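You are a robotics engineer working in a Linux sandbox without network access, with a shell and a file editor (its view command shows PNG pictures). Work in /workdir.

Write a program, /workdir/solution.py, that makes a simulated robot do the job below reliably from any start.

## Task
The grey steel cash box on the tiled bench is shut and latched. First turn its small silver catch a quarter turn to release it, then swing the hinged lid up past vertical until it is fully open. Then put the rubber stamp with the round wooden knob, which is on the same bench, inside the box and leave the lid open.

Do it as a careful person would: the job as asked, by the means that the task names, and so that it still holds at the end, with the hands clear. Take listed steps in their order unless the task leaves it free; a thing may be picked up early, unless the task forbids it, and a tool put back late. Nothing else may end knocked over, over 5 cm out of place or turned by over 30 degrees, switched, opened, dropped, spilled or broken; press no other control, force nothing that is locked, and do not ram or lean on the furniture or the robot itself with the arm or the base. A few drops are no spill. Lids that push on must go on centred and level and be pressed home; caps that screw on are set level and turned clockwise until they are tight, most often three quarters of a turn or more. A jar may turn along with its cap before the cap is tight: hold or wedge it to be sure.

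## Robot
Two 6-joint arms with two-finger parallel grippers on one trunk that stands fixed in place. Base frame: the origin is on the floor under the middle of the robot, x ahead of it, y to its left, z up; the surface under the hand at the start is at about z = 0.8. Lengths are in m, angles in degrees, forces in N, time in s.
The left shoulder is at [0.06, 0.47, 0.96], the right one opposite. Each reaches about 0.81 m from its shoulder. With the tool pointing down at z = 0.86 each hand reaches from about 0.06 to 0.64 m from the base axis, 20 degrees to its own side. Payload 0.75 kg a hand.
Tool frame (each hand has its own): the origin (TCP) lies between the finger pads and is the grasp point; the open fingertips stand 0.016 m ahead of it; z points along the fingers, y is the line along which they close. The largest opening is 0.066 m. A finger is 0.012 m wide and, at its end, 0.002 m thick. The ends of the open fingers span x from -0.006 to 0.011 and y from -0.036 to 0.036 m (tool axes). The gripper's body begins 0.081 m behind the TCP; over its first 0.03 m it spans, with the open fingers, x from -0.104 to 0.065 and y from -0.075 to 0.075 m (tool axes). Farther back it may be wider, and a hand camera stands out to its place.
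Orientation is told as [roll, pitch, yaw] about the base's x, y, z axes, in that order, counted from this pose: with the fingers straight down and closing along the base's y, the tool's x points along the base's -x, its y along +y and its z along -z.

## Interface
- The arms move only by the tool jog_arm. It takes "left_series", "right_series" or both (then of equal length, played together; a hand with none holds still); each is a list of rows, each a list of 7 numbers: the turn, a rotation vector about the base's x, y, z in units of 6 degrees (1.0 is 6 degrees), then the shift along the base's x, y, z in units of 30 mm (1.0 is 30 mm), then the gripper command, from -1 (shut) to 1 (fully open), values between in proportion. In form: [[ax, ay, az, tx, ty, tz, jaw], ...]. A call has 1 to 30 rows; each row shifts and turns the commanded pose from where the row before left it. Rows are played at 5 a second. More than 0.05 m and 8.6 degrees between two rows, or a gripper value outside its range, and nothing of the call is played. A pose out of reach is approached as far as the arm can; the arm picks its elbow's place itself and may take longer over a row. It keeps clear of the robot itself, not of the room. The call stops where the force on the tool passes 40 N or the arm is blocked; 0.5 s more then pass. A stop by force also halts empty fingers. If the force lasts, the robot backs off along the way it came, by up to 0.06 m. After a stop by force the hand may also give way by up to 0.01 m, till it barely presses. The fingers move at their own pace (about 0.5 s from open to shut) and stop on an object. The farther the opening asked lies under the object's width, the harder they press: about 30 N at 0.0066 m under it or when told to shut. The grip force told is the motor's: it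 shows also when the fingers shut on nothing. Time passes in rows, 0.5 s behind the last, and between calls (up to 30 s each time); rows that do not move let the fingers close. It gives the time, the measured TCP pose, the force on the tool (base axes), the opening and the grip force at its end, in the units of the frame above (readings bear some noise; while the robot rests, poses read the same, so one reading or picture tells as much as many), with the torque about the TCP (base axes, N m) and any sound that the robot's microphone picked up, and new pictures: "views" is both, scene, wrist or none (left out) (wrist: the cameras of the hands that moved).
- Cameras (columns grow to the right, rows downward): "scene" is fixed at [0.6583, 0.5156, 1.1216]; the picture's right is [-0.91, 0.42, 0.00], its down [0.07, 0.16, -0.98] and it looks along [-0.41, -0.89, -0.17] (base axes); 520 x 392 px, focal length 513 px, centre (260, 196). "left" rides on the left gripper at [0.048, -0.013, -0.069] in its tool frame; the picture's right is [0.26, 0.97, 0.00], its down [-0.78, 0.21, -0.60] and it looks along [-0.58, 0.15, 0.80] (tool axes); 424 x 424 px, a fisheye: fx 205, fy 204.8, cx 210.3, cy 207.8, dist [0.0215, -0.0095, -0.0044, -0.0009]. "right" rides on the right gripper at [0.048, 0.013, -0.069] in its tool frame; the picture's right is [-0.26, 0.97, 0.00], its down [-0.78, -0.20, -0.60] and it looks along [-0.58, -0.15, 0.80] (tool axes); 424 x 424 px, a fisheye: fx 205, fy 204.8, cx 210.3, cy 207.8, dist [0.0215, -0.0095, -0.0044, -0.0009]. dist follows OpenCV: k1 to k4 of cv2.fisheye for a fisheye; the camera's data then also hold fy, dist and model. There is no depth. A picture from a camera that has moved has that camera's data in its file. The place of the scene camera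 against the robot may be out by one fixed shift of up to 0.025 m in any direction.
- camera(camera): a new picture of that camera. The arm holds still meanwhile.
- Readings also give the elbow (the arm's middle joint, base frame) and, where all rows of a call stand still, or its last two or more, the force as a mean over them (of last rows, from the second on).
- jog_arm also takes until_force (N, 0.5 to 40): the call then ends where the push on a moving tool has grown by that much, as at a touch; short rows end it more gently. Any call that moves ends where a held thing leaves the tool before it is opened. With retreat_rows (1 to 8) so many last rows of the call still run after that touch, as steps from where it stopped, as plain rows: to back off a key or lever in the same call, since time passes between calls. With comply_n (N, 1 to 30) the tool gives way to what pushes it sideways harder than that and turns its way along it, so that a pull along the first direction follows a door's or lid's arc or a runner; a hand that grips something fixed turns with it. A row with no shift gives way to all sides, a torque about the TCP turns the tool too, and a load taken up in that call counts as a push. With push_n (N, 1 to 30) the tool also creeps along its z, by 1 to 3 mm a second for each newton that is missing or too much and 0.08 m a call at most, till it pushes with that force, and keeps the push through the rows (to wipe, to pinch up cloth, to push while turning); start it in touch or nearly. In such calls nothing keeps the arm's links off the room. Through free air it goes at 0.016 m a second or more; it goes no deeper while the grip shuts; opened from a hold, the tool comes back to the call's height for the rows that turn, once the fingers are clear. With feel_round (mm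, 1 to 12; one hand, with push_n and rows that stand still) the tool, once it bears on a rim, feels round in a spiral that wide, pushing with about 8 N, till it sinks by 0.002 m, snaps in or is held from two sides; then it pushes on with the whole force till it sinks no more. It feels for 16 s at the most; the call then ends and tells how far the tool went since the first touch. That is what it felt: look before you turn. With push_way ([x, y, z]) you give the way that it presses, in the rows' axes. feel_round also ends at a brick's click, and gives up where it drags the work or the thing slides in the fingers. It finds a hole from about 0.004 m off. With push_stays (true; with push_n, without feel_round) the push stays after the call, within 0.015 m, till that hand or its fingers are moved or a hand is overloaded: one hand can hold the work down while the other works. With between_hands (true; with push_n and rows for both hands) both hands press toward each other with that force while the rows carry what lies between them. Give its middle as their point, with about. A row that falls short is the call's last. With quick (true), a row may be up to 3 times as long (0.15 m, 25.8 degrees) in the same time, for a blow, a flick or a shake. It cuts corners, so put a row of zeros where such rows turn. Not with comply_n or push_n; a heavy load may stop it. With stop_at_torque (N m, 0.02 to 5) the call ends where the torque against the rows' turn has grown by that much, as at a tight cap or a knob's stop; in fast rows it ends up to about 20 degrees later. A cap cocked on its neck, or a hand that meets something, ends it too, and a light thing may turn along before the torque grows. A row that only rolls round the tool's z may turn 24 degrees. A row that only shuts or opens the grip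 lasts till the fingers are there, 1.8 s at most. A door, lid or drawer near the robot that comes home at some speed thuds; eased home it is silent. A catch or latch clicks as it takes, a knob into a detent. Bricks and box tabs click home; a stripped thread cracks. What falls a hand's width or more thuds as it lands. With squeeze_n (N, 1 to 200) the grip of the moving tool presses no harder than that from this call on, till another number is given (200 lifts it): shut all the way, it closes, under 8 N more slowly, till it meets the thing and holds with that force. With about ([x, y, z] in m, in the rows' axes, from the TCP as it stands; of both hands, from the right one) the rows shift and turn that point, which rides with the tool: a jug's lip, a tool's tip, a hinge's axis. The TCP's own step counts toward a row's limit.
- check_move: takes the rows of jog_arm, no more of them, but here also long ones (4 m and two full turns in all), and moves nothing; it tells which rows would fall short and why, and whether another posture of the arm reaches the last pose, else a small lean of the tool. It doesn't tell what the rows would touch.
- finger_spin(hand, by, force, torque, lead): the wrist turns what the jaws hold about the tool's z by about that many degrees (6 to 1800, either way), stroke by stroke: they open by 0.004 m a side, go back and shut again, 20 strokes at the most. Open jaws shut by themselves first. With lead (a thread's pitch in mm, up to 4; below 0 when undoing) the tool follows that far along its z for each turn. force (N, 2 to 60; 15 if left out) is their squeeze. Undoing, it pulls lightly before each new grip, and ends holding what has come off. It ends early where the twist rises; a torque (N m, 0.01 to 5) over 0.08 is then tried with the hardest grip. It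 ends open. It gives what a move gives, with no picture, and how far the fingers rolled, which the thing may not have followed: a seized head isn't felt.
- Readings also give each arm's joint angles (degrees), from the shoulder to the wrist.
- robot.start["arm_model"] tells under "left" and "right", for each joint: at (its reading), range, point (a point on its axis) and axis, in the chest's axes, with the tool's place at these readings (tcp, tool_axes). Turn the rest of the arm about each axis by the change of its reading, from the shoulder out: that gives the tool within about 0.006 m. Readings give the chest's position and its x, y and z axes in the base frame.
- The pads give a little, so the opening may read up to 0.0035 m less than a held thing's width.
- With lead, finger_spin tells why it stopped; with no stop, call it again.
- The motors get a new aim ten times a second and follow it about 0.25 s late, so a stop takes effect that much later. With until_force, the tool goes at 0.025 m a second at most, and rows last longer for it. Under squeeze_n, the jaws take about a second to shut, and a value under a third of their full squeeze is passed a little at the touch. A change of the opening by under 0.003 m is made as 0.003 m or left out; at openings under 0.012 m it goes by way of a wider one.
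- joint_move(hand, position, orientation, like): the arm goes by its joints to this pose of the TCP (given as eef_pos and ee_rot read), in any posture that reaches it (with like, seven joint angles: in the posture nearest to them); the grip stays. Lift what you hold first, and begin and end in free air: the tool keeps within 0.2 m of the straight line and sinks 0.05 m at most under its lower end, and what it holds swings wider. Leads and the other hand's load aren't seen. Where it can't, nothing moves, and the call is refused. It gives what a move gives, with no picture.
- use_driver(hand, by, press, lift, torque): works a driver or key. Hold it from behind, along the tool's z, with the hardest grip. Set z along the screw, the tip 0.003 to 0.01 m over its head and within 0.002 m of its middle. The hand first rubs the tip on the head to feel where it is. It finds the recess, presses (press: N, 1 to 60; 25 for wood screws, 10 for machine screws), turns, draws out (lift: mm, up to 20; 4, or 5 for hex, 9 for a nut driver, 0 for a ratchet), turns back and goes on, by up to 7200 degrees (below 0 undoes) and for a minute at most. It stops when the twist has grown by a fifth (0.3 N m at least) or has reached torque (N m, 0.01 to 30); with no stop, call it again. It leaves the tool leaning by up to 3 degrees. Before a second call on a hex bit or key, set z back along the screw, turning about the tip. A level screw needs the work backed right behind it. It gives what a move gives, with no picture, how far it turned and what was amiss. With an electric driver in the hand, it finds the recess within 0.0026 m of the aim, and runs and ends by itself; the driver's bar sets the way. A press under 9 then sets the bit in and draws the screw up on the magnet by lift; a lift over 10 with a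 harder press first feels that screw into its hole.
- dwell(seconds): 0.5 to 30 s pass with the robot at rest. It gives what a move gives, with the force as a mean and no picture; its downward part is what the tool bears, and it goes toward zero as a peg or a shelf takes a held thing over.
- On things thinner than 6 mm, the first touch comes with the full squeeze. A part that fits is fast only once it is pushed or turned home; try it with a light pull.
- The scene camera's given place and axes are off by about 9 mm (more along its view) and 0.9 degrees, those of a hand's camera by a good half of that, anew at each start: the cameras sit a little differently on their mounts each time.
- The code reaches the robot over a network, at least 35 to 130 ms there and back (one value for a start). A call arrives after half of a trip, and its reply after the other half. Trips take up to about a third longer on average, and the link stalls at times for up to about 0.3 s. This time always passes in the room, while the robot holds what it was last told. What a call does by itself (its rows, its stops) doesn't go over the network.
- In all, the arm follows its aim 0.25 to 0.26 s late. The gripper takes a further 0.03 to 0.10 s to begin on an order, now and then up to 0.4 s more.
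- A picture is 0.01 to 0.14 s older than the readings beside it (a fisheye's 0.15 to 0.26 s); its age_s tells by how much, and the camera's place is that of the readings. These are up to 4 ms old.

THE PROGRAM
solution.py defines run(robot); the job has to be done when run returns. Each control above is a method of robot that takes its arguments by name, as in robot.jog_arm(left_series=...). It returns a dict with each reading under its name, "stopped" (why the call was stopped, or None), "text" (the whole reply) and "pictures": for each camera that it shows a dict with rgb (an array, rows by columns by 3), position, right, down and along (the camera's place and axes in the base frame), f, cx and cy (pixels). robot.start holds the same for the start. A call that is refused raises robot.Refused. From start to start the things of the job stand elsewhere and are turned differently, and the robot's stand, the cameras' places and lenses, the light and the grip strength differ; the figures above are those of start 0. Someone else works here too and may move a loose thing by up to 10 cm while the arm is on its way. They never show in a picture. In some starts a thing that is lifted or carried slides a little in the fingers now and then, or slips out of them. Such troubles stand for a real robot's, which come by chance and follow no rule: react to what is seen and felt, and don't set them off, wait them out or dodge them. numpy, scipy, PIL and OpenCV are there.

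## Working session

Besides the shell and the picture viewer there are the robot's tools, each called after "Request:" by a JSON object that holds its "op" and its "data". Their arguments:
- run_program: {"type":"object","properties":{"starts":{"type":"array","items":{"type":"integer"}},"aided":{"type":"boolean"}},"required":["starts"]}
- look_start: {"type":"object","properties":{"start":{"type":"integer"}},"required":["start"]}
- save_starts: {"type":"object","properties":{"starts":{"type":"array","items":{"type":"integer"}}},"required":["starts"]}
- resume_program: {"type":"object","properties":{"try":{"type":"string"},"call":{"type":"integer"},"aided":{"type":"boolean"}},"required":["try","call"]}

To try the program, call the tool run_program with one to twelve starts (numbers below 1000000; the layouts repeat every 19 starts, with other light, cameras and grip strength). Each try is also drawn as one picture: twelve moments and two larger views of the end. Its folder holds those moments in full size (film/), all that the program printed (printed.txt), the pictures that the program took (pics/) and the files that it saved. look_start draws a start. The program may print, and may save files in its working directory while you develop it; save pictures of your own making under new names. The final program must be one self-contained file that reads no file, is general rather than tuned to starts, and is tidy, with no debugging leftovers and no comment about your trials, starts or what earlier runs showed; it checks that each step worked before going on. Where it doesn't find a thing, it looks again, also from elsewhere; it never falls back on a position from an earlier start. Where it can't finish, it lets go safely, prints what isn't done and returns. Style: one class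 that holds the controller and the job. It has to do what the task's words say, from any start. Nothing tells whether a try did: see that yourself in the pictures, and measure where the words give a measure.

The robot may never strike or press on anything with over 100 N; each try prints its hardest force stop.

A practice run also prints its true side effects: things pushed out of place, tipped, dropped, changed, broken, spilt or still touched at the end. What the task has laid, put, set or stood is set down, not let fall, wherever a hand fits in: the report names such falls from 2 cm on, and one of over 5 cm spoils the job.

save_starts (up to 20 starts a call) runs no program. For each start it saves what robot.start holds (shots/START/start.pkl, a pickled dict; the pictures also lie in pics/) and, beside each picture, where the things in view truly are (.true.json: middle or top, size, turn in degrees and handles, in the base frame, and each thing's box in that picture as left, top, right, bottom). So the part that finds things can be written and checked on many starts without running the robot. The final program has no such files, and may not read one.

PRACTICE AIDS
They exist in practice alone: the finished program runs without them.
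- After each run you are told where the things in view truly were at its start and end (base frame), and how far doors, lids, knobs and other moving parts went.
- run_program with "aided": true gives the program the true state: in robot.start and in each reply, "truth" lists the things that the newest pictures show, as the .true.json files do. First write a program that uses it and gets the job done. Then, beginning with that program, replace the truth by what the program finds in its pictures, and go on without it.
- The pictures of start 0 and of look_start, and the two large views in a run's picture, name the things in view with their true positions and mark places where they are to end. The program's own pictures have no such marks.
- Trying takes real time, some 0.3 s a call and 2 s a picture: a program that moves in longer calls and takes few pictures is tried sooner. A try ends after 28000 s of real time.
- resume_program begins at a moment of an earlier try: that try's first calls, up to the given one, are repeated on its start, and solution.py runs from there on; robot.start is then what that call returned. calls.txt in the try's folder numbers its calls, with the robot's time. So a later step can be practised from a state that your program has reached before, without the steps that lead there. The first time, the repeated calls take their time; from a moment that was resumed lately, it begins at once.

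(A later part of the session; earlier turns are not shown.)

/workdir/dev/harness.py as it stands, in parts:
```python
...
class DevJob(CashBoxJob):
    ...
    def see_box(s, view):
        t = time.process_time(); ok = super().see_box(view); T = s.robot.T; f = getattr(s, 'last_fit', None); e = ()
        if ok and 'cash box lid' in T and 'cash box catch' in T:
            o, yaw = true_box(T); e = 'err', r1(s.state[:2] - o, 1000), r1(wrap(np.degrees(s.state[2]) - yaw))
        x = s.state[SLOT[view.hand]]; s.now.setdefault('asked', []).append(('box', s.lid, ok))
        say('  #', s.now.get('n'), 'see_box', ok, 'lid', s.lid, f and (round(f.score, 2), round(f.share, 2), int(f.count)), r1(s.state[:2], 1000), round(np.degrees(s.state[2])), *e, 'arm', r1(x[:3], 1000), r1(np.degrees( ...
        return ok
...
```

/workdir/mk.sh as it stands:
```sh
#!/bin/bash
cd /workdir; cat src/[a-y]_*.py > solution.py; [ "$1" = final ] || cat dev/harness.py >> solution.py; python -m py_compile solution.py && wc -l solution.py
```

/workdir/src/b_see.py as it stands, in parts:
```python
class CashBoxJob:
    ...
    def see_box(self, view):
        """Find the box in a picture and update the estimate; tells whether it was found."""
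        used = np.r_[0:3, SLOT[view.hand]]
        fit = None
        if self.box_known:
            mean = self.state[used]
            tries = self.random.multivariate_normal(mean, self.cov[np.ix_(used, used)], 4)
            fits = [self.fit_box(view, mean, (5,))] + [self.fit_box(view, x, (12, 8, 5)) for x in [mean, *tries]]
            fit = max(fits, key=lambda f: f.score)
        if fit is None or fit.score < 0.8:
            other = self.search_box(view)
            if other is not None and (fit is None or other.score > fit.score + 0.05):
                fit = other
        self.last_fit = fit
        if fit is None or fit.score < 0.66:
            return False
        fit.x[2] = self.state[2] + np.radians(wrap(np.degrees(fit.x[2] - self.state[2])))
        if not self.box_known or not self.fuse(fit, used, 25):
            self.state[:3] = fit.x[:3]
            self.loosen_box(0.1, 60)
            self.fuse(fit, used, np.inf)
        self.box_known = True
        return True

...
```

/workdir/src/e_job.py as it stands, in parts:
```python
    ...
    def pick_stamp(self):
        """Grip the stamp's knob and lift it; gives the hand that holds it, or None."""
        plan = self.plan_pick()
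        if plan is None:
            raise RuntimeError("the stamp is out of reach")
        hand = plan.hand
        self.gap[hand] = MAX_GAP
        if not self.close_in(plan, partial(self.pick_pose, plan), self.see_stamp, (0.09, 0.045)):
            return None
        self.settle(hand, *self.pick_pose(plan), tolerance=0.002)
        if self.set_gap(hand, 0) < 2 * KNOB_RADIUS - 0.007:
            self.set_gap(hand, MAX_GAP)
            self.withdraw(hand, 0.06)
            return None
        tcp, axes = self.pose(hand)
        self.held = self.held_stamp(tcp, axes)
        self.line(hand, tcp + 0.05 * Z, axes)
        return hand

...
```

```bash
cd /workdir; cut -c1-230 runs/012_start0/out.txt
```

```text
    1.7 l 4  [278.1, 81.3, 1052.6] F [-4.4, 8.0, -5.4] -0.05 gap 0.0246 0.0 c/l [-0.0, -0.0] [0.475, 0.008, 0.834] 161.0 0 st [0.407, -0.314, 0.839] 0  
    2.5 l 1  [278.1, 81.3, 1052.7] F [-3.4, 8.0, -6.0] -0.03 gap 0.0246 0.0 c/l [-0.0, -0.0] [0.475, 0.008, 0.834] 161.0 0 st [0.407, -0.314, 0.839] 0  
    4.2 r 4  [302.2, -185.0, 1083.1] F [-3.4, 0.4, -1.3] -0.03 gap 0.0246 0.1 c/l [-0.0, -0.0] [0.475, 0.008, 0.834] 161.0 0 st [0.407, -0.314, 0.839] 0  
    5.0 r 1  [302.2, -185.0, 1083.1] F [-2.3, -0.8, -2.1] -0.02 gap 0.0246 0.1 c/l [-0.0, -0.0] [0.475, 0.008, 0.834] 161.0 0 st [0.407, -0.314, 0.839] 0  
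find_stamp
    11.4 l 29  [303.8, 382.0, 1066.7] F [8.3, -4.8, 8.7] 0.06 gap 0.0659 0.1 c/l [-0.0, -0.0] [0.475, 0.008, 0.834] 161.0 0 st [0.407, -0.314, 0.839] 0  
    14.6 r 13  [405.9, -277.7, 1115.8] F [2.3, 1.6, -5.0] 0.01 gap 0.0659 0.0 c/l [-0.0, -0.0] [0.475, 0.008, 0.834] 161.0 0 st [0.407, -0.314, 0.839] 0  
    15.4 r 1  [406.2, -277.6, 1116.5] F [3.3, 2.2, -3.9] 0.05 gap 0.0659 0.0 c/l [-0.0, -0.0] [0.475, 0.008, 0.834] 161.0 0 st [0.407, -0.314, 0.839] 0  
  # 3 see_stamp True [391.8, -313.3, 839.0] True 0.8 err [-15.2, 0.7, 0.0]
find_box
    20.4 r 21  [303.8, -382.2, 1063.1] F [9.9, 4.3, 7.6] 0.0 gap 0.0659 0.2 c/l [-0.0, -0.0] [0.475, 0.008, 0.834] 161.0 0 st [0.407, -0.314, 0.839] 0  
    24.4 l 17  [347.1, 161.2, 1128.2] F [-10.1, 11.4, -11.1] 0.02 gap 0.0659 0.0 c/l [-0.0, -0.0] [0.475, 0.008, 0.834] 161.0 0 st [0.407, -0.314, 0.839] 0  
    25.1 l 1  [347.1, 161.0, 1128.4] F [-7.7, 10.8, -11.0] -0.01 gap 0.0659 0.0 c/l [-0.0, -0.0] [0.475, 0.008, 0.834] 161.0 0 st [0.407, -0.314, 0.839] 0  
  # 4 see_box False lid 0 None [0.0, 0.0] 0 arm [0.0, 0.0, 0.0] [0.0, 0.0, 0.0] 0.5
    29.7 l 17  [302.8, 383.3, 1073.3] F [7.9, -5.0, 8.7] 0.04 gap 0.0659 0.1 c/l [-0.0, -0.0] [0.475, 0.008, 0.834] 161.0 0 st [0.407, -0.314, 0.839] 0  
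    34.3 r 20  [357.4, -128.5, 1126.4] F [-10.4, -11.7, -11.5] -0.06 gap 0.0659 0.0 c/l [-0.0, -0.0] [0.475, 0.008, 0.834] 161.0 0 st [0.407, -0.314, 0.839] 0  
    35.0 r 1  [357.5, -128.4, 1126.6] F [-9.9, -12.1, -10.3] -0.06 gap 0.0659 0.1 c/l [-0.0, -0.0] [0.475, 0.008, 0.834] 161.0 0 st [0.407, -0.314, 0.839] 0  
  # 5 see_box True lid 0 (np.float64(0.85), np.float64(0.86), 207) [485.3, 0.9] 160 err [5.0, -5.4] -1.5 arm [-0.0, 0.0, 0.7] [0.7, -3.1, 0.0] 0.5
turn_catch 15
plan_catch
 -> {'hand': 'right', 'aim': [0.05, 0.04, -1.0], 'flip': 1} 0.1
    40.7 r 22  [383.0, -39.8, 936.9] F [-17.0, -22.9, -5.3] 0.04 gap 0.0246 0.1 c/l [-0.0, -0.0] [0.475, 0.008, 0.834] 161.0 0 st [0.407, -0.314, 0.839] 0  
    41.9 r 3  [386.7, -33.6, 940.7] F [19.9, 26.0, 3.4] -0.01 gap 0.0246 0.1 c/l [-0.0, -0.0] [0.475, 0.008, 0.834] 161.0 0 st [0.407, -0.314, 0.839] 0  
    42.8 r 2  [386.7, -36.3, 941.0] F [18.1, 23.8, 0.2] 0.04 gap 0.0246 0.0 c/l [-0.0, -0.0] [0.475, 0.008, 0.834] 161.0 0 st [0.407, -0.314, 0.839] 0  
   settle [0.3, -1.2, 0.8] [0.0, -0.1, -0.3]
    43.6 r 1  [386.6, -36.4, 941.1] F [16.3, 22.4, 1.7] 0.03 gap 0.0246 0.1 c/l [-0.0, -0.0] [0.475, 0.008, 0.834] 161.0 0 st [0.407, -0.314, 0.839] 0  
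  # 6 see_box True lid 0 (np.float64(0.86), np.float64(0.86), 140) [484.7, -1.6] 160 err [4.4, -7.9] -1.1 arm [0.4, 0.9, -0.8] [0.4, -3.0, 0.8] 0.0
    44.7 r 2  [385.8, -37.9, 942.1] F [18.4, 25.9, 3.2] 0.01 gap 0.0246 0.0 c/l [-0.0, -0.0] [0.475, 0.008, 0.834] 161.0 0 st [0.407, -0.314, 0.839] 0  
   settle [0.1, 1.4, 0.4] [0.3, 0.3, 0.1]
    45.5 r 1  [385.8, -38.0, 942.2] F [18.5, 24.8, 2.8] -0.01 gap 0.0246 0.1 c/l [-0.0, -0.0] [0.475, 0.008, 0.834] 161.0 0 st [0.407, -0.314, 0.839] 0  
  # 7 see_box True lid 0 (np.float64(0.85), np.float64(0.85), 142) [484.7, -1.8] 160 err [4.5, -8.2] -1.2 arm [0.4, 0.9, -0.7] [0.4, -3.1, 0.6] 0.1
    47.0 r 4  [387.6, -40.4, 912.5] F [4.1, 4.6, 7.0] 0.0 gap 0.0246 0.0 c/l [-0.0, -0.0] [0.475, 0.008, 0.834] 161.0 0 st [0.407, -0.314, 0.839] 0  
   settle [0.4, -2.3, -1.2] [-0.4, -0.2, 0.3]
    47.7 r 1  [387.6, -40.5, 912.2] F [2.3, 2.9, 5.7] -0.04 gap 0.0246 0.0 c/l [-0.0, -0.0] [0.475, 0.008, 0.834] 161.0 0 st [0.407, -0.314, 0.839] 0  
  # 8 see_box True lid 0 (np.float64(0.73), np.float64(0.73), 151) [484.6, -1.8] 160 err [4.4, -8.1] -1.3 arm [0.5, 0.8, -0.8] [0.2, -3.0, 0.6] 0.5
    49.4 r 3  [387.8, -37.4, 892.6] F [3.3, 4.3, 6.2] 0.05 gap 0.0246 0.1 c/l [-0.0, -0.0] [0.475, 0.008, 0.834] 161.0 0 st [0.407, -0.314, 0.839] 0  
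   settle [-0.3, -0.5, 0.7] [0.1, 0.1, -0.4]
    51.0 r 4  [387.9, -37.3, 892.4] F [3.0, 4.3, 8.7] 0.19 gap 0.0038 30.1 c/l [-0.0, -0.0] [0.475, 0.008, 0.834] 161.0 0 st [0.407, -0.314, 0.839] 0  
    53.6 r 10 15 [388.1, -36.7, 891.9] F [7.6, 9.3, 21.1] 0.18 gap 0.0038 30.3 c/l [-0.0, -0.0] [0.475, 0.008, 0.834] 161.0 0 st [0.407, -0.314, 0.839] 0  
    59.0 r 24 15 [384.1, -28.4, 889.5] F [0.3, 2.4, 25.4] -0.48 gap 0.0051 29.9 c/l [90.0, -0.0] [0.475, 0.008, 0.834] 161.0 0 st [0.407, -0.314, 0.839] 0  
    62.5 r 15 1 [383.3, -29.8, 889.6] F [-6.2, -6.5, 8.0] -0.48 gap 0.0049 29.5 c/l [90.0, -0.0] [0.474, 0.009, 0.834] 163.0 0 st [0.407, -0.314, 0.839] 0  
    64.1 r 4  [386.0, -30.6, 889.9] F [0.5, -0.6, 10.6] -0.08 gap 0.0154 0.1 c/l [90.0, -0.0] [0.474, 0.009, 0.834] 163.0 0 st [0.407, -0.314, 0.839] 0  
    65.9 r 6  [378.1, -30.2, 932.6] F [-1.0, -2.5, -9.8] 0.03 gap 0.0159 0.1 c/l [90.0, -0.0] [0.474, 0.009, 0.834] 163.0 0 st [0.407, -0.314, 0.839] 0  
   settle [-2.4, 0.8, -7.0] [-1.5, 0.7, 0.3]
check_catch right
    67.5 r 4  [378.1, -30.0, 933.6] F [1.3, 1.5, -6.8] 0.0 gap 0.0518 0.0 c/l [90.0, -0.0] [0.474, 0.009, 0.834] 163.0 0 st [0.407, -0.314, 0.839] 0  
    68.2 r 1  [378.2, -29.9, 934.1] F [1.7, 2.3, -7.8] -0.02 gap 0.0518 0.1 c/l [90.0, -0.0] [0.474, 0.009, 0.834] 163.0 0 st [0.407, -0.314, 0.839] 0  
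  # 9 see_box True lid 0 (np.float64(0.83), np.float64(0.83), 182) [483.4, -1.7] 162 err [3.9, -9.3] -1.2 arm [0.5, 0.8, -0.6] [0.2, -2.9, 0.5] 0.0
  # 9 measure catch 78 0.51 true 90.0
turn_catch 15
plan_catch
 -> {'hand': 'right', 'aim': [0.0, 0.0, -1.0], 'flip': 1} 0.1
    70.0 r 5  [386.0, -34.0, 939.5] F [-19.7, -24.2, -6.7] 0.02 gap 0.0238 0.2 c/l [90.0, -0.0] [0.474, 0.009, 0.834] 163.0 0 st [0.407, -0.314, 0.839] 0  
    71.0 r 2  [387.3, -33.6, 941.9] F [-20.5, -25.4, -7.8] -0.07 gap 0.0238 0.0 c/l [90.0, -0.0] [0.474, 0.009, 0.834] 163.0 0 st [0.407, -0.314, 0.839] 0  
   settle [0.9, -0.5, 0.3] [0.0, 0.3, 0.0]
    71.8 r 1  [387.4, -33.6, 942.0] F [-18.8, -23.8, -5.0] -0.04 gap 0.0238 0.1 c/l [90.0, -0.0] [0.474, 0.009, 0.834] 163.0 0 st [0.407, -0.314, 0.839] 0  
  # 10 see_box True lid 0 (np.float64(0.85), np.float64(0.85), 115) [483.1, -0.8] 162 err [3.6, -8.4] -0.9 arm [0.5, 0.7, -0.5] [0.2, -2.9, 0.6] 0.0
    73.3 r 4  [386.7, -32.3, 912.5] F [4.9, 5.2, 5.6] 0.02 gap 0.0238 0.1 c/l [90.0, -0.0] [0.474, 0.009, 0.834] 163.0 0 st [0.407, -0.314, 0.839] 0  
   settle [0.4, 0.3, -1.0] [0.0, -0.5, 0.2]
    74.0 r 1  [386.6, -32.3, 912.2] F [4.7, 5.1, 6.5] -0.04 gap 0.0238 0.1 c/l [90.0, -0.0] [0.474, 0.009, 0.834] 163.0 0 st [0.407, -0.314, 0.839] 0  
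  # 11 see_box True lid 0 (np.float64(0.84), np.float64(0.84), 117) [483.0, -0.5] 162 err [3.5, -8.1] -0.8 arm [0.5, 0.5, -0.4] [0.1, -2.9, 0.7] 0.0
    75.3 r 3  [384.2, -32.9, 891.2] F [5.0, 6.8, 5.9] 0.08 gap 0.0238 0.1 c/l [90.0, -0.0] [0.474, 0.009, 0.834] 163.0 0 st [0.407, -0.314, 0.839] 0  
    76.3 r 2  [385.8, -32.5, 891.2] F [-18.7, -22.7, -3.2] 0.01 gap 0.0238 0.0 c/l [90.0, -0.0] [0.474, 0.009, 0.834] 163.0 0 st [0.407, -0.314, 0.839] 0  
   settle [-0.3, -0.4, -0.2] [-0.0, 0.2, -0.1]
    77.9 r 4  [385.5, -32.3, 891.2] F [-15.5, -19.9, -0.1] -0.01 gap 0.0035 30.3 c/l [77.3, -0.0] [0.475, 0.009, 0.834] 163.0 0 st [0.407, -0.314, 0.839] 0  
    80.5 r 10 15 [386.4, -30.9, 890.7] F [3.6, 6.0, 19.7] 0.01 gap 0.0035 30.0 c/l [77.7, -0.0] [0.476, 0.01, 0.834] 163.0 0 st [0.407, -0.314, 0.839] 0  
    85.8 r 24 15 [385.7, -29.7, 889.7] F [7.3, 11.7, 25.2] -0.39 gap 0.0046 30.5 c/l [90.0, -0.0] [0.476, 0.01, 0.834] 163.0 0 st [0.407, -0.314, 0.839] 0  
    89.4 r 15 1 [385.6, -30.2, 889.8] F [-16.1, -19.1, 2.2] -0.47 gap 0.0046 30.0 c/l [90.0, -0.0] [0.476, 0.01, 0.834] 163.0 0 st [0.407, -0.314, 0.839] 0  
    90.8 r 4  [384.0, -31.1, 885.4] F [-15.9, -20.2, -0.2] -0.04 gap 0.0154 0.0 c/l [90.0, -0.0] [0.476, 0.01, 0.834] 163.0 0 st [0.407, -0.314, 0.839] 0  
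    92.6 r 6  [385.3, -31.0, 932.4] F [-2.0, -4.2, -10.0] 0.01 gap 0.0157 0.1 c/l [90.0, -0.0] [0.476, 0.01, 0.834] 163.0 0 st [0.407, -0.314, 0.839] 0  
   settle [1.2, -0.3, -3.0] [-0.3, 0.2, 0.2]
check_catch right
    94.2 r 4  [385.4, -30.6, 933.3] F [10.4, 14.6, -2.3] -0.05 gap 0.0516 0.3 c/l [90.0, -0.0] [0.476, 0.01, 0.834] 163.0 0 st [0.407, -0.314, 0.839] 0  
    94.9 r 1  [385.4, -30.6, 933.6] F [10.0, 12.5, -1.2] -0.02 gap 0.0516 0.0 c/l [90.0, -0.0] [0.476, 0.01, 0.834] 163.0 0 st [0.407, -0.314, 0.839] 0  
  # 12 see_box True lid 0 (np.float64(0.77), np.float64(0.77), 175) [484.8, 0.1] 163 err [3.3, -8.5] -0.3 arm [0.5, 0.5, -0.5] [-0.0, -2.8, 0.7] 0.5
  # 12 measure catch 96 0.5 true 90.0
open_lid
plan_lid
 -> {'hand': 'right', 'flip': -1, 'first': [35, -10], 'last': [45, -30]} 0.3
    99.9 r 18  [364.3, 26.0, 897.7] F [2.1, 3.8, 3.8] 0.14 gap 0.0356 0.1 c/l [90.0, -0.0] [0.476, 0.01, 0.834] 163.0 0 st [0.407, -0.314, 0.839] 0  
    100.9 r 2  [364.1, 28.5, 900.6] F [-5.8, -24.4, 1.7] 0.39 gap 0.0356 0.1 c/l [90.0, -0.0] [0.476, 0.01, 0.834] 163.0 0 st [0.407, -0.314, 0.839] 0  
   settle [-0.3, 0.3, -0.3] [0.1, 0.0, -0.2]
    101.7 r 1  [364.0, 28.6, 900.6] F [-5.3, -23.3, 1.0] 0.38 gap 0.0356 0.2 c/l [90.0, -0.0] [0.476, 0.01, 0.834] 163.0 0 st [0.407, -0.314, 0.839] 0  
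  # 13 see_box True lid 0 (np.float64(0.76), np.float64(0.76), 124) [488.2, -5.1] 160 err [6.7, -13.8] -2.4 arm [-1.4, 2.0, 0.4] [-0.4, -1.6, 1.2] 0.5
    103.2 r 2  [370.9, 25.4, 900.0] F [-7.5, -22.9, 1.4] 0.28 gap 0.0356 0.0 c/l [90.0, -0.0] [0.476, 0.01, 0.834] 163.0 0 st [0.407, -0.314, 0.839] 0  
   settle [0.1, -0.3, 0.1] [-0.3, -0.4, 0.3]
    104.0 r 1  [371.0, 25.5, 900.1] F [-6.0, -21.6, 3.0] 0.3 gap 0.0356 0.2 c/l [90.0, -0.0] [0.476, 0.01, 0.834] 163.0 0 st [0.407, -0.314, 0.839] 0  
  # 14 see_box True lid 0 (np.float64(0.78), np.float64(0.78), 124) [488.1, -5.0] 161 err [6.6, -13.6] -2.3 arm [-1.3, 1.9, 0.6] [-0.5, -1.6, 1.2] 0.4
    105.6 r 3  [391.0, 23.3, 885.2] F [-8.1, -22.5, 3.5] -0.38 gap 0.0356 0.0 c/l [90.0, -0.0] [0.476, 0.01, 0.834] 163.0 0 st [0.407, -0.314, 0.839] 0  
   settle [-0.0, 0.2, -0.4] [0.1, 0.1, 0.0]
    106.4 r 1  [391.1, 23.5, 885.3] F [-8.5, -20.7, 2.9] -0.36 gap 0.0356 0.1 c/l [90.0, -0.0] [0.476, 0.01, 0.834] 163.0 0 st [0.407, -0.314, 0.839] 0  
  # 15 see_box True lid 0 (np.float64(0.84), np.float64(0.84), 99) [488.0, -3.6] 161 err [6.4, -12.2] -1.6 arm [-1.7, 1.7, 0.4] [-0.6, -1.5, 1.9] 0.0
    107.6 r 3  [411.2, 20.9, 871.0] F [-9.3, -22.0, 3.9] -0.3 gap 0.0356 0.1 c/l [90.0, -0.0] [0.476, 0.01, 0.834] 163.0 0 st [0.407, -0.314, 0.839] 0  
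   settle [-0.2, -0.3, -0.7] [-0.2, 0.2, 0.3]
    110.2 r 10  [413.0, 21.4, 905.4] F [7.9, 26.0, -5.1] -0.31 gap 0.0356 0.7 c/l [90.0, 9.2] [0.476, 0.01, 0.834] 163.0 0 st [0.407, -0.314, 0.839] 0  
    111.0 r 1  [413.0, 21.4, 905.5] F [7.7, 23.8, -5.6] -0.25 gap 0.0356 0.0 c/l [90.0, 9.2] [0.476, 0.01, 0.834] 163.0 0 st [0.407, -0.314, 0.839] 0  
    114.4 r 14  [472.1, 1.9, 992.8] F [-2.3, -0.2, -8.5] -0.33 gap 0.0356 0.2 c/l [90.0, 49.5] [0.477, 0.01, 0.834] 163.0 0 st [0.407, -0.314, 0.839] 0  
    115.2 r 1  [472.5, 1.8, 993.5] F [-0.9, 1.4, -7.7] -0.27 gap 0.0356 0.7 c/l [90.0, 49.8] [0.477, 0.01, 0.834] 163.0 0 st [0.407, -0.314, 0.839] 0  
    118.4 r 13  [546.2, -29.5, 1028.6] F [-16.2, -17.3, -4.0] -0.31 gap 0.0356 0.1 c/l [90.0, 85.3] [0.477, 0.01, 0.834] 163.0 0 st [0.407, -0.314, 0.839] 0  
    119.2 r 1  [546.8, -29.8, 1028.5] F [-17.6, -19.3, -4.7] -0.16 gap 0.0356 0.1 c/l [90.0, 85.6] [0.477, 0.01, 0.834] 163.0 0 st [0.407, -0.314, 0.839] 0  
    123.4 r 18  [584.6, -41.0, 1024.1] F [-20.4, -16.8, -4.0] -0.2 gap 0.0356 1.1 c/l [90.0, 100.0] [0.477, 0.01, 0.835] 163.0 1 st [0.407, -0.314, 0.839] 0  
    124.2 r 1  [584.8, -40.9, 1024.3] F [-19.6, -16.7, -3.8] -0.18 gap 0.0356 0.8 c/l [90.0, 100.0] [0.477, 0.01, 0.835] 163.0 1 st [0.407, -0.314, 0.839] 0  
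    126.0 r 6  [552.9, -58.4, 1056.8] F [19.2, 18.4, 2.9] 0.21 gap 0.0356 0.1 c/l [90.0, 100.0] [0.477, 0.01, 0.834] 163.0 0 st [0.407, -0.314, 0.839] 0  
   settle [4.9, -3.5, 1.7] [0.2, -0.3, -0.3]
check_lid right
    127.4 l 4  [308.6, 377.0, 1052.2] F [0.5, 0.7, 7.5] 0.0 gap 0.0659 0.1 c/l [90.0, 100.0] [0.477, 0.01, 0.834] 163.0 0 st [0.407, -0.314, 0.839] 0  
    130.8 r 14  [402.0, -123.6, 1131.4] F [11.9, 14.2, 7.4] -0.02 gap 0.0356 0.0 c/l [90.0, 100.0] [0.477, 0.01, 0.834] 163.0 0 st [0.407, -0.314, 0.839] 0  
    132.0 r 3  [403.7, -122.8, 1123.1] F [13.5, 15.1, 10.9] -0.03 gap 0.0356 0.0 c/l [90.0, 100.0] [0.477, 0.01, 0.834] 163.0 0 st [0.407, -0.314, 0.839] 0  
    132.7 r 1  [403.7, -122.9, 1123.1] F [13.6, 14.6, 10.0] -0.02 gap 0.0356 0.0 c/l [90.0, 100.0] [0.477, 0.01, 0.834] 163.0 0 st [0.407, -0.314, 0.839] 0  
  # 20 see_box True lid 100 (np.float64(0.75), np.float64(0.77), 314) [488.0, 5.7] 162 err [5.5, -2.9] -0.3 arm [-1.3, 0.9, 3.7] [0.3, -3.9, 0.8] 0.5
  # 20 measure lid 100 0.65 true 100.0
pick_stamp
plan_pick
 -> {'hand': 'right', 'kind': ('right', 20, 1, True)} 1.2
    138.7 r 18  [362.0, -314.5, 948.7] F [11.7, 10.4, 0.7] -0.15 gap 0.0656 0.1 c/l [90.0, 100.0] [0.477, 0.01, 0.834] 163.0 0 st [0.407, -0.314, 0.839] 0  
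    139.7 r 2  [362.7, -310.9, 937.6] F [-9.2, -4.5, 0.4] -0.09 gap 0.0656 0.1 c/l [90.0, 100.0] [0.477, 0.01, 0.834] 163.0 0 st [0.407, -0.314, 0.839] 0  
    140.7 r 2  [363.7, -313.4, 942.6] F [0.7, -0.8, -10.0] 0.07 gap 0.0656 0.1 c/l [90.0, 100.0] [0.477, 0.01, 0.834] 163.0 0 st [0.407, -0.314, 0.839] 0  
   settle [0.3, -1.7, 0.4] [-0.2, 0.1, -0.6]
    141.5 r 1  [364.0, -313.3, 943.0] F [1.6, -0.4, -8.9] 0.08 gap 0.0656 0.0 c/l [90.0, 100.0] [0.477, 0.01, 0.834] 163.0 0 st [0.407, -0.314, 0.839] 0  
  # 21 see_stamp True [410.4, -318.2, 839.0] True 0.81 err [3.4, -4.2, 0.0]
    142.9 r 3  [380.4, -315.1, 936.3] F [-13.1, -5.1, -1.7] -0.04 gap 0.0656 0.0 c/l [90.0, 100.0] [0.477, 0.01, 0.834] 163.0 0 st [0.407, -0.314, 0.839] 0  
    143.9 r 2  [382.4, -316.6, 943.4] F [-0.2, 0.0, -10.3] 0.05 gap 0.0656 0.1 c/l [90.0, 100.0] [0.477, 0.01, 0.834] 163.0 0 st [0.407, -0.314, 0.839] 0  
   settle [0.7, -0.1, 0.5] [0.1, 0.0, -0.1]
    144.7 r 1  [382.5, -316.6, 943.8] F [-0.3, 0.8, -10.2] 0.11 gap 0.0656 0.0 c/l [90.0, 100.0] [0.477, 0.01, 0.834] 163.0 0 st [0.407, -0.314, 0.839] 0  
  # 22 see_stamp True [410.9, -318.8, 839.0] True 0.82 err [3.9, -4.8, 0.0]
    146.7 r 6  [396.9, -318.6, 896.2] F [2.2, 2.1, 7.4] -0.12 gap 0.0656 0.1 c/l [90.0, 100.0] [0.477, 0.01, 0.834] 163.0 0 st [0.407, -0.314, 0.839] 0  
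    147.6 r 2  [397.6, -319.4, 899.4] F [-0.3, -1.3, -11.7] 0.06 gap 0.0656 0.2 c/l [90.0, 100.0] [0.477, 0.01, 0.834] 163.0 0 st [0.407, -0.314, 0.839] 0  
   settle [0.0, -1.0, -1.2] [-0.3, 0.2, 0.1]
    148.4 r 1  [397.6, -319.5, 900.2] F [0.7, -1.4, -9.1] 0.03 gap 0.0656 0.0 c/l [90.0, 100.0] [0.477, 0.01, 0.834] 163.0 0 st [0.407, -0.314, 0.839] 0  
  # 23 see_stamp True [411.0, -319.1, 839.0] True 0.83 err [4.0, -5.1, 0.0]
    150.2 r 5  [410.3, -320.1, 852.6] F [-0.1, 2.7, 5.8] -0.16 gap 0.0656 0.0 c/l [90.0, 100.0] [0.477, 0.01, 0.834] 163.0 0 st [0.407, -0.314, 0.839] 0  
    151.2 r 2  [412.2, -320.7, 857.7] F [-1.2, 0.0, -9.8] 0.01 gap 0.0656 0.0 c/l [90.0, 100.0] [0.477, 0.01, 0.834] 163.0 0 st [0.407, -0.314, 0.839] 0  
   settle [-0.8, -0.9, -0.7] [0.1, 0.2, 0.1]
    153.0 r 4  [412.7, -320.7, 858.6] F [-1.1, 0.4, -4.5] 0.16 gap 0.0273 30.4 c/l [90.0, 100.0] [0.477, 0.01, 0.834] 163.0 0 st [0.407, -0.314, 0.84] 0  
    154.6 r 5  [413.6, -320.8, 906.2] F [-1.0, 0.4, -10.7] 0.13 gap 0.0273 30.0 c/l [90.0, 100.0] [0.477, 0.01, 0.834] 163.0 0 st [0.409, -0.315, 0.887] 0  
place_stamp right
    160.6 r 27  [472.1, -39.0, 943.5] F [-19.2, -19.8, -3.7] 0.1 gap 0.0273 29.8 c/l [90.0, 100.0] [0.477, 0.01, 0.834] 163.0 0 st [0.468, -0.036, 0.923] 2  
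    161.8 r 3  [472.8, -39.1, 957.5] F [23.9, 22.1, 3.5] 0.04 gap 0.0273 30.0 c/l [90.0, 100.0] [0.477, 0.01, 0.834] 163.0 0 st [0.469, -0.036, 0.937] 1  
   settle [1.8, 0.1, 0.9] [-0.1, -0.6, -0.1]
    162.6 r 1  [472.7, -39.1, 957.6] F [23.5, 21.3, 2.3] 0.07 gap 0.0273 31.0 c/l [90.0, 100.0] [0.477, 0.01, 0.834] 163.0 0 st [0.469, -0.036, 0.937] 1  
  # 24 see_box True lid 100 (np.float64(0.69), np.float64(0.69), 170) [485.4, 5.5] 163 err [2.9, -3.1] -0.2 arm [0.5, 0.9, 1.7] [0.4, -3.0, 1.5] 0.5
    164.1 r 2  [467.7, -39.5, 957.1] F [23.3, 21.7, 2.9] 0.05 gap 0.0273 29.6 c/l [90.0, 100.0] [0.477, 0.01, 0.834] 163.0 0 st [0.464, -0.036, 0.937] 1  
   settle [0.8, 0.2, -0.7] [0.2, 0.0, -0.1]
    164.9 r 1  [467.4, -39.5, 957.5] F [23.0, 21.4, 2.5] 0.02 gap 0.0273 30.3 c/l [90.0, 100.0] [0.477, 0.01, 0.834] 163.0 0 st [0.464, -0.036, 0.937] 1  
  # 25 see_box False lid 100 (np.float64(0.65), np.float64(0.65), 177) [485.4, 5.5] 163 arm [0.5, 0.9, 1.7] [0.4, -3.0, 1.5] 0.5
    166.3 r 2  [467.4, -39.6, 957.7] F [19.4, 19.5, 2.3] 0.05 gap 0.0273 30.2 c/l [90.0, 100.0] [0.477, 0.01, 0.834] 163.0 0 st [0.463, -0.036, 0.937] 1  
   settle [0.0, -0.1, 0.2] [0.0, 0.0, 0.0]
find_box right
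    170.3 r 17  [409.3, -103.8, 1111.1] F [16.4, 15.2, 10.0] 0.05 gap 0.0273 30.0 c/l [90.0, 100.0] [0.477, 0.01, 0.834] 163.0 0 st [0.407, -0.097, 1.092] 11  
    171.1 r 1  [409.1, -103.9, 1111.1] F [15.2, 14.8, 9.5] 0.06 gap 0.0273 29.7 c/l [90.0, 100.0] [0.477, 0.01, 0.834] 163.0 0 st [0.407, -0.097, 1.092] 11  
  # 26 see_box True lid 100 (np.float64(0.73), np.float64(0.73), 206) [486.4, 5.4] 162 err [3.9, -3.3] -1.0 arm [0.7, -0.2, 3.0] [0.6, -3.1, 1.1] 0.5
    175.7 r 17  [460.8, -41.3, 948.8] F [-18.2, -18.5, -3.7] 0.01 gap 0.0273 29.9 c/l [90.0, 100.0] [0.477, 0.01, 0.834] 163.0 0 st [0.456, -0.038, 0.928] 1  
    176.7 r 2  [470.0, -38.6, 955.5] F [-16.8, -16.9, -6.1] -0.03 gap 0.0273 30.5 c/l [90.0, 100.0] [0.477, 0.01, 0.834] 163.0 0 st [0.466, -0.035, 0.935] 1  
    177.7 r 2  [467.8, -38.5, 953.8] F [17.5, 17.4, 0.5] 0.02 gap 0.0273 29.7 c/l [90.0, 100.0] [0.477, 0.01, 0.834] 163.0 0 st [0.464, -0.035, 0.934] 0  
   settle [0.7, 0.1, -2.7] [-0.1, 0.2, -0.2]
    178.5 r 1  [467.7, -38.5, 953.9] F [16.2, 16.1, 1.3] 0.02 gap 0.0273 30.0 c/l [90.0, 100.0] [0.477, 0.01, 0.834] 163.0 0 st [0.463, -0.035, 0.934] 0  
  # 27 see_box True lid 100 (np.float64(0.66), np.float64(0.67), 171) [486.8, 4.2] 162 err [4.2, -4.4] -1.3 arm [0.7, 1.2, 3.8] [-0.5, -2.4, 0.4] 0.5
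    181.0 r 7  [466.6, -42.2, 888.4] F [2.7, 3.8, 6.3] 0.03 gap 0.0273 30.8 c/l [90.0, 100.0] [0.477, 0.01, 0.834] 163.0 0 st [0.462, -0.039, 0.868] 2  
   settle [-0.6, -1.2, 2.7] [0.3, -0.2, 0.2]
    182.2 r 3  [466.3, -42.2, 861.9] F [-0.4, -1.5, 7.7] -0.03 gap 0.0273 29.4 c/l [90.0, 100.0] [0.477, 0.01, 0.834] 163.0 0 st [0.462, -0.039, 0.842] 1  
    183.2 r 2  [467.5, -40.9, 861.5] F [-16.3, -17.9, 4.7] -0.07 gap 0.0273 30.1 c/l [90.0, 100.0] [0.477, 0.01, 0.834] 163.0 0 st [0.463, -0.038, 0.841] 0  
   settle [0.3, 0.1, 2.8] [-0.3, -0.1, -0.4]
    184.8 r 4  [466.7, -41.3, 855.4] F [-7.6, -8.8, 2.6] 0.04 gap 0.0524 0.0 c/l [90.0, 100.0] [0.477, 0.01, 0.834] 163.0 0 st [0.463, -0.038, 0.841] 0  
    186.9 r 7  [454.6, -55.1, 911.7] F [14.6, 16.7, -2.9] 0.02 gap 0.0524 0.1 c/l [90.0, 100.0] [0.477, 0.01, 0.834] 163.0 0 st [0.463, -0.038, 0.841] 0  
   settle [1.3, 0.7, -0.4] [0.2, 0.2, 0.1]
check_lid right
    190.7 r 16  [404.5, -111.3, 1125.2] F [14.4, 15.0, 8.6] -0.01 gap 0.0524 0.0 c/l [90.0, 100.0] [0.477, 0.01, 0.834] 163.0 0 st [0.463, -0.038, 0.841] 0  
    191.9 r 3  [400.9, -116.9, 1118.7] F [16.1, 14.4, 10.1] 0.07 gap 0.0524 0.0 c/l [90.0, 100.0] [0.477, 0.01, 0.834] 163.0 0 st [0.463, -0.038, 0.841] 0  
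    192.7 r 1  [400.8, -117.0, 1118.7] F [14.3, 13.6, 9.4] 0.09 gap 0.0524 0.0 c/l [90.0, 100.0] [0.477, 0.01, 0.834] 163.0 0 st [0.463, -0.038, 0.841] 0  
  # 28 see_box True lid 100 (np.float64(0.75), np.float64(0.76), 323) [486.8, 4.7] 162 err [4.3, -3.9] -0.9 arm [-0.4, 0.8, 5.1] [0.1, -3.4, 0.6] 0.6
  # 28 measure lid 100 0.62 true 100.0
  # 28 see_stamp True [468.9, -38.4, 839.0] True 0.82 err [5.9, -0.4, -2.0]
    198.8 r 24  [303.2, -382.6, 1069.3] F [9.9, 3.6, 7.6] 0.08 gap 0.0524 0.0 c/l [90.0, 100.0] [0.477, 0.01, 0.834] 163.0 0 st [0.463, -0.038, 0.841] 0  
```

View /workdir/runs/012_start0/film.png

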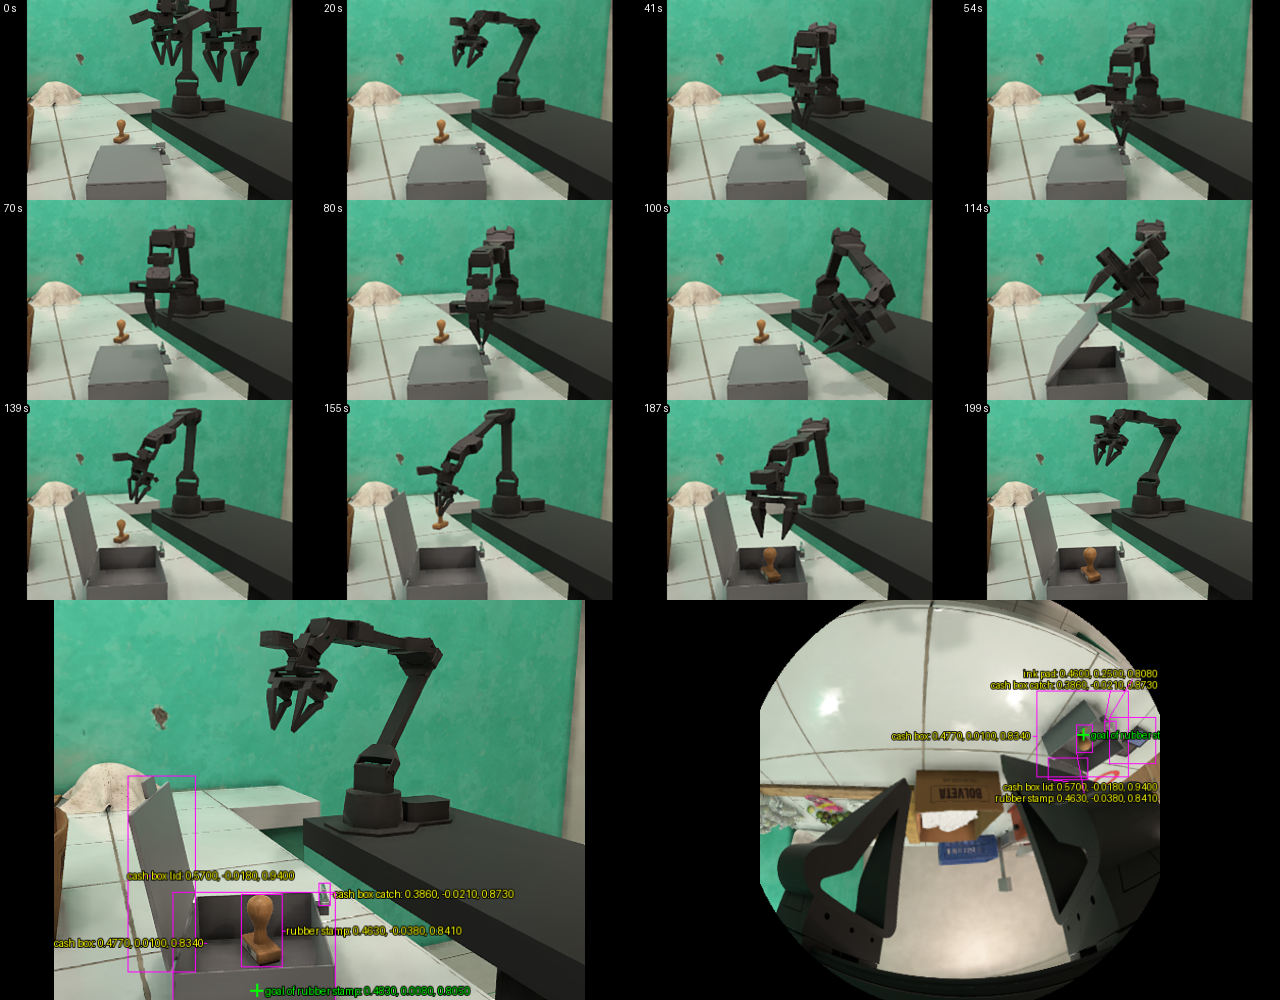

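```bash
cd /workdir; sed -i 's/if self.set_gap(hand, 0) < 2 \* KNOB_RADIUS - 0.007:/if self.set_gap(hand, 0) < 0.022:/' src/e_job.py; sed -i 's/fit.score < 0.66:/fit.score < 0.6:/' src/b_see.py; sed -i 's/f and (round(f.score, 2), round(f.share, 2), int(f.count))/f and [round(float(f.score), 2), round(float(f.share), 2), int(f.count)]/' dev/harness.py; ./mk.sh
cat > dev/summ.py <<'E'
import sys,glob,re
for d in sorted(sum([glob.glob(f'/workdir/runs/{a}*') for a in sys.argv[1:]],[]),key=lambda d:(d.split('/')[-1][:3],int(d.split('start')[1]))):
    try: L=open(d+'/out.txt').read().split('\n')
    except Exception: continue
    seq=[]
    for l in L:
        w=l.split()
        if not w: continue
        if not l.startswith(' ') and w[0] in('turn_catch','open_lid','pick_stamp','place_stamp','find_box','find_stamp','let_go'): seq.append({'turn_catch':'C','open_lid':'L','pick_stamp':'P','place_stamp':'S','find_box':'fb','find_stamp':'fs','let_go':'LETGO'}[w[0]])
        elif l.startswith(' -> ') and 'hand' in l: seq[-1]+='('+l.split("'hand': '")[1][0]+')'
        elif 'see_box False' in l: seq.append('!b'+w[1])
        elif 'see_stamp False' in l: seq.append('!s'+w[1])
        elif ' measure ' in l: seq.append(f'm{w[3][0]}{w[4]}/{w[-1]}')
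        elif 'stopped' in l: seq.append('STOP@'+w[0])
        elif 'Error' in l: seq.append(l[:80])
    last=[l for l in L if 'c/l' in l][-1]
    print(d.split('/')[-1],last.split()[0],' '.join(seq),'|',last[last.index('c/l')+4:].strip()[:90])
E
```

```text
1255 solution.py
```

Request:
{"op": "run_program", "data": {"starts": [1,2,3,4,5,6], "aided": true}}

```text
start 1: the program ran to its end; ended at 188 s after 90 calls; force stops 0; side effects: none; picture: runs/013_start1/film.png
truly, at the start (base frame, m): cash box catch middle [0.311, 0.018, 0.873], turned to -0.0 degrees (shut 0.0, open 90.0); cash box lid middle [0.374, -0.056, 0.865], turned to -0.0 degrees (shut 0.0, open 100.0); rubber stamp middle [0.298, -0.258, 0.839], turned 90.0 degrees; cash box middle [0.374, -0.053, 0.834], turned 90.0 degrees; ink pad middle [0.41, 0.3, 0.808], turned -90.0 degrees
truly, at the end (base frame, m): cash box catch middle [0.29, 0.087, 0.873], turned to 90.0 degrees (shut 0.0, open 90.0); cash box lid middle [0.354, -0.086, 0.94], turned to 100.0 degrees (shut 0.0, open 100.0); cash box middle [0.35, 0.012, 0.834], turned 92.0 degrees; ink pad middle [0.41, 0.3, 0.808], turned -90.0 degrees
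truly, parts that move: cash box catch turns from 0 (shut) to 90 (open) degrees: -0 at the start, -0 to 90 on the way, 90 at the end; cash box lid turns from 0 (shut) to 100 (open) degrees: -0 at the start, -0 to 100 on the way, 100 at the end

start 2: the program ran to its end; ended at 239 s after 76 calls; force stops 0; side effects: none; picture: runs/013_start2/film.png
truly, at the start (base frame, m): cash box catch middle [0.45, -0.066, 0.873], turned to -0.0 degrees (shut 0.0, open 90.0); cash box lid middle [0.468, 0.029, 0.865], turned to -0.0 degrees (shut 0.0, open 100.0); rubber stamp middle [0.419, -0.227, 0.839], turned -154.0 degrees; cash box middle [0.465, 0.027, 0.834], turned -142.0 degrees; ink pad middle [0.46, 0.3, 0.808], turned -90.0 degrees
truly, at the end (base frame, m): cash box catch middle [0.45, -0.066, 0.873], turned to -0.0 degrees (shut 0.0, open 90.0); cash box lid middle [0.468, 0.029, 0.865], turned to -0.0 degrees (shut 0.0, open 100.0); rubber stamp middle [0.419, -0.227, 0.839], turned -154.0 degrees; cash box middle [0.465, 0.027, 0.834], turned -142.0 degrees; ink pad middle [0.46, 0.3, 0.808], turned -90.0 degrees
truly, parts that move: cash box catch turns from 0 (shut) to 90 (open) degrees: -0 at the start, -0 to -0 on the way, -0 at the end; cash box lid turns from 0 (shut) to 100 (open) degrees: -0 at the start, -0 to -0 on the way, -0 at the end
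EXC RuntimeError('the cash box was not found')

start 3: the program ran to its end; ended at 199 s after 95 calls; force stops 0; side effects: none; picture: runs/013_start3/film.png
truly, at the start (base frame, m): cash box catch middle [0.456, 0.0, 0.873], turned to -0.0 degrees (shut 0.0, open 90.0); cash box lid middle [0.526, 0.068, 0.865], turned to -0.0 degrees (shut 0.0, open 100.0); rubber stamp middle [0.385, -0.108, 0.839], turned -39.0 degrees; cash box middle [0.523, 0.068, 0.834], turned -177.0 degrees; ink pad middle [0.41, 0.3, 0.808], turned -90.0 degrees
truly, at the end (base frame, m): cash box catch middle [0.465, 0.058, 0.873], turned to 90.0 degrees (shut 0.0, open 90.0); cash box lid middle [0.633, 0.136, 0.94], turned to 100.0 degrees (shut 0.0, open 100.0); rubber stamp middle [0.539, 0.129, 0.841], turned -9.0 degrees; cash box middle [0.535, 0.124, 0.834], turned -173.0 degrees; ink pad middle [0.41, 0.3, 0.808], turned -90.0 degrees
truly, parts that move: cash box catch turns from 0 (shut) to 90 (open) degrees: -0 at the start, -0 to 90 on the way, 90 at the end; cash box lid turns from 0 (shut) to 100 (open) degrees: -0 at the start, -0 to 100 on the way, 100 at the end; zero screw turns from -150 (shut) to 150 (open) degrees: 0 at the start, 0 to 0 on the way, 0 at the end; scale needle turns from -60 (shut) to 410 (open) degrees: -0 at the start, -0 to -0 on the way, -0 at the end; dial scale cradle slides from -2 (shut) to 16 (open) mm: -0 at the start, -0 to -0 on the way, -0 at the end

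start 4: the program ran to its end; ended at 230 s after 127 calls; force stops 3, the hardest at 40 N; side effects: none; picture: runs/013_start4/film.png
truly, at the start (base frame, m): cash box catch middle [0.481, -0.005, 0.873], turned to -0.0 degrees (shut 0.0, open 90.0); cash box lid middle [0.434, 0.08, 0.865], turned to -0.0 degrees (shut 0.0, open 100.0); rubber stamp middle [0.405, -0.255, 0.839], turned -166.0 degrees; cash box middle [0.434, 0.077, 0.834], turned -102.0 degrees; ink pad middle [0.46, 0.35, 0.808], turned -90.0 degrees
truly, at the end (base frame, m): cash box catch middle [0.486, -0.005, 0.873], turned to 90.0 degrees (shut 0.0, open 90.0); cash box lid middle [0.437, 0.081, 0.865], turned to -0.0 degrees (shut 0.0, open 100.0); rubber stamp middle [0.405, -0.255, 0.839], turned -166.0 degrees; cash box middle [0.437, 0.077, 0.834], turned -95.0 degrees; ink pad middle [0.46, 0.35, 0.808], turned -90.0 degrees; clear bag middle [0.858, -0.161, 0.854], its own corners [[0.713, -0.14, 0.856], [0.742, -0.248, 0.857], [1.001, -0.182, 0.854], [0.972, -0.077, 0.838]], 99% lying open; clear bag middle [0.86, -0.2, 0.86], its own corners [[0.755, -0.108, 0.854], [0.718, -0.206, 0.858], [0.969, -0.289, 0.864], [0.998, -0.183, 0.861]], 95% lying open
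truly, parts that move: cash box catch turns from 0 (shut) to 90 (open) degrees: -0 at the start, -0 to 90 on the way, 90 at the end; cash box lid turns from 0 (shut) to 100 (open) degrees: -0 at the start, -0 to 0.3 on the way, -0 at the end
EXC RuntimeError("the lid's tab is out of reach")

start 5: the program ran to its end; ended at 323 s after 159 calls; force stops 0; side effects: cash box was pushed out of place; picture: runs/013_start5/film.png
truly, at the start (base frame, m): cash box catch middle [0.528, 0.037, 0.873], turned to -0.0 degrees (shut 0.0, open 90.0); cash box lid middle [0.47, 0.115, 0.865], turned to -0.0 degrees (shut 0.0, open 100.0); rubber stamp middle [0.414, -0.281, 0.839], turned -58.0 degrees; cash box middle [0.47, 0.112, 0.834], turned -94.0 degrees; ink pad middle [0.41, 0.3, 0.808], turned -90.0 degrees
truly, at the end (base frame, m): cash box catch middle [0.55, 0.102, 0.873], turned to 0.0 degrees (shut 0.0, open 90.0); cash box lid middle [0.479, 0.169, 0.865], turned to -0.0 degrees (shut 0.0, open 100.0); rubber stamp middle [0.414, -0.281, 0.839], turned -58.0 degrees; cash box middle [0.479, 0.165, 0.834], turned -84.0 degrees; ink pad middle [0.409, 0.301, 0.808], turned -89.0 degrees
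truly, parts that move: cash box catch turns from 0 (shut) to 90 (open) degrees: -0 at the start, -0 to -0 on the way, 0 at the end; cash box lid turns from 0 (shut) to 100 (open) degrees: -0 at the start, -0 to 0.2 on the way, -0 at the end; zero screw turns from -150 (shut) to 150 (open) degrees: 0 at the start, 0 to 0 on the way, 0 at the end; dial scale cradle slides from -2 (shut) to 16 (open) mm: -0 at the start, -0 to -0 on the way, -0 at the end; scale needle turns from -60 (shut) to 410 (open) degrees: -0 at the start, -0 to -0 on the way, -0 at the end
EXC RuntimeError('the stamp is out of reach')

start 6: the program ran to its end; ended at 177 s after 88 calls; force stops 0; side effects: none; picture: runs/013_start6/film.png
truly, at the start (base frame, m): cash box catch middle [0.436, 0.057, 0.873], turned to -0.0 degrees (shut 0.0, open 90.0); cash box lid middle [0.517, 0.111, 0.865], turned to -0.0 degrees (shut 0.0, open 100.0); rubber stamp middle [0.463, -0.145, 0.839], turned -103.0 degrees; cash box middle [0.514, 0.112, 0.834], turned 172.0 degrees; ink pad middle [0.41, 0.35, 0.808], turned -90.0 degrees
truly, at the end (base frame, m): cash box catch middle [0.432, 0.059, 0.873], turned to 90.0 degrees (shut 0.0, open 90.0); cash box lid middle [0.61, 0.107, 0.94], turned to 100.0 degrees (shut 0.0, open 100.0); rubber stamp middle [0.508, 0.06, 0.841], turned -150.0 degrees; cash box middle [0.512, 0.112, 0.834], turned 177.0 degrees; ink pad middle [0.41, 0.35, 0.808], turned -90.0 degrees
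truly, parts that move: cash box catch turns from 0 (shut) to 90 (open) degrees: -0 at the start, -0 to 90 on the way, 90 at the end; cash box lid turns from 0 (shut) to 100 (open) degrees: -0 at the start, -0 to 100 on the way, 100 at the end; scale needle turns from -60 (shut) to 410 (open) degrees: -0 at the start, -0 to -0 on the way, -0 at the end; dial scale cradle slides from -2 (shut) to 16 (open) mm: -0 at the start, -0 to -0 on the way, -0 at the end; zero screw turns from -150 (shut) to 150 (open) degrees: 0 at the start, 0 to 0 on the way, 0 at the end
```

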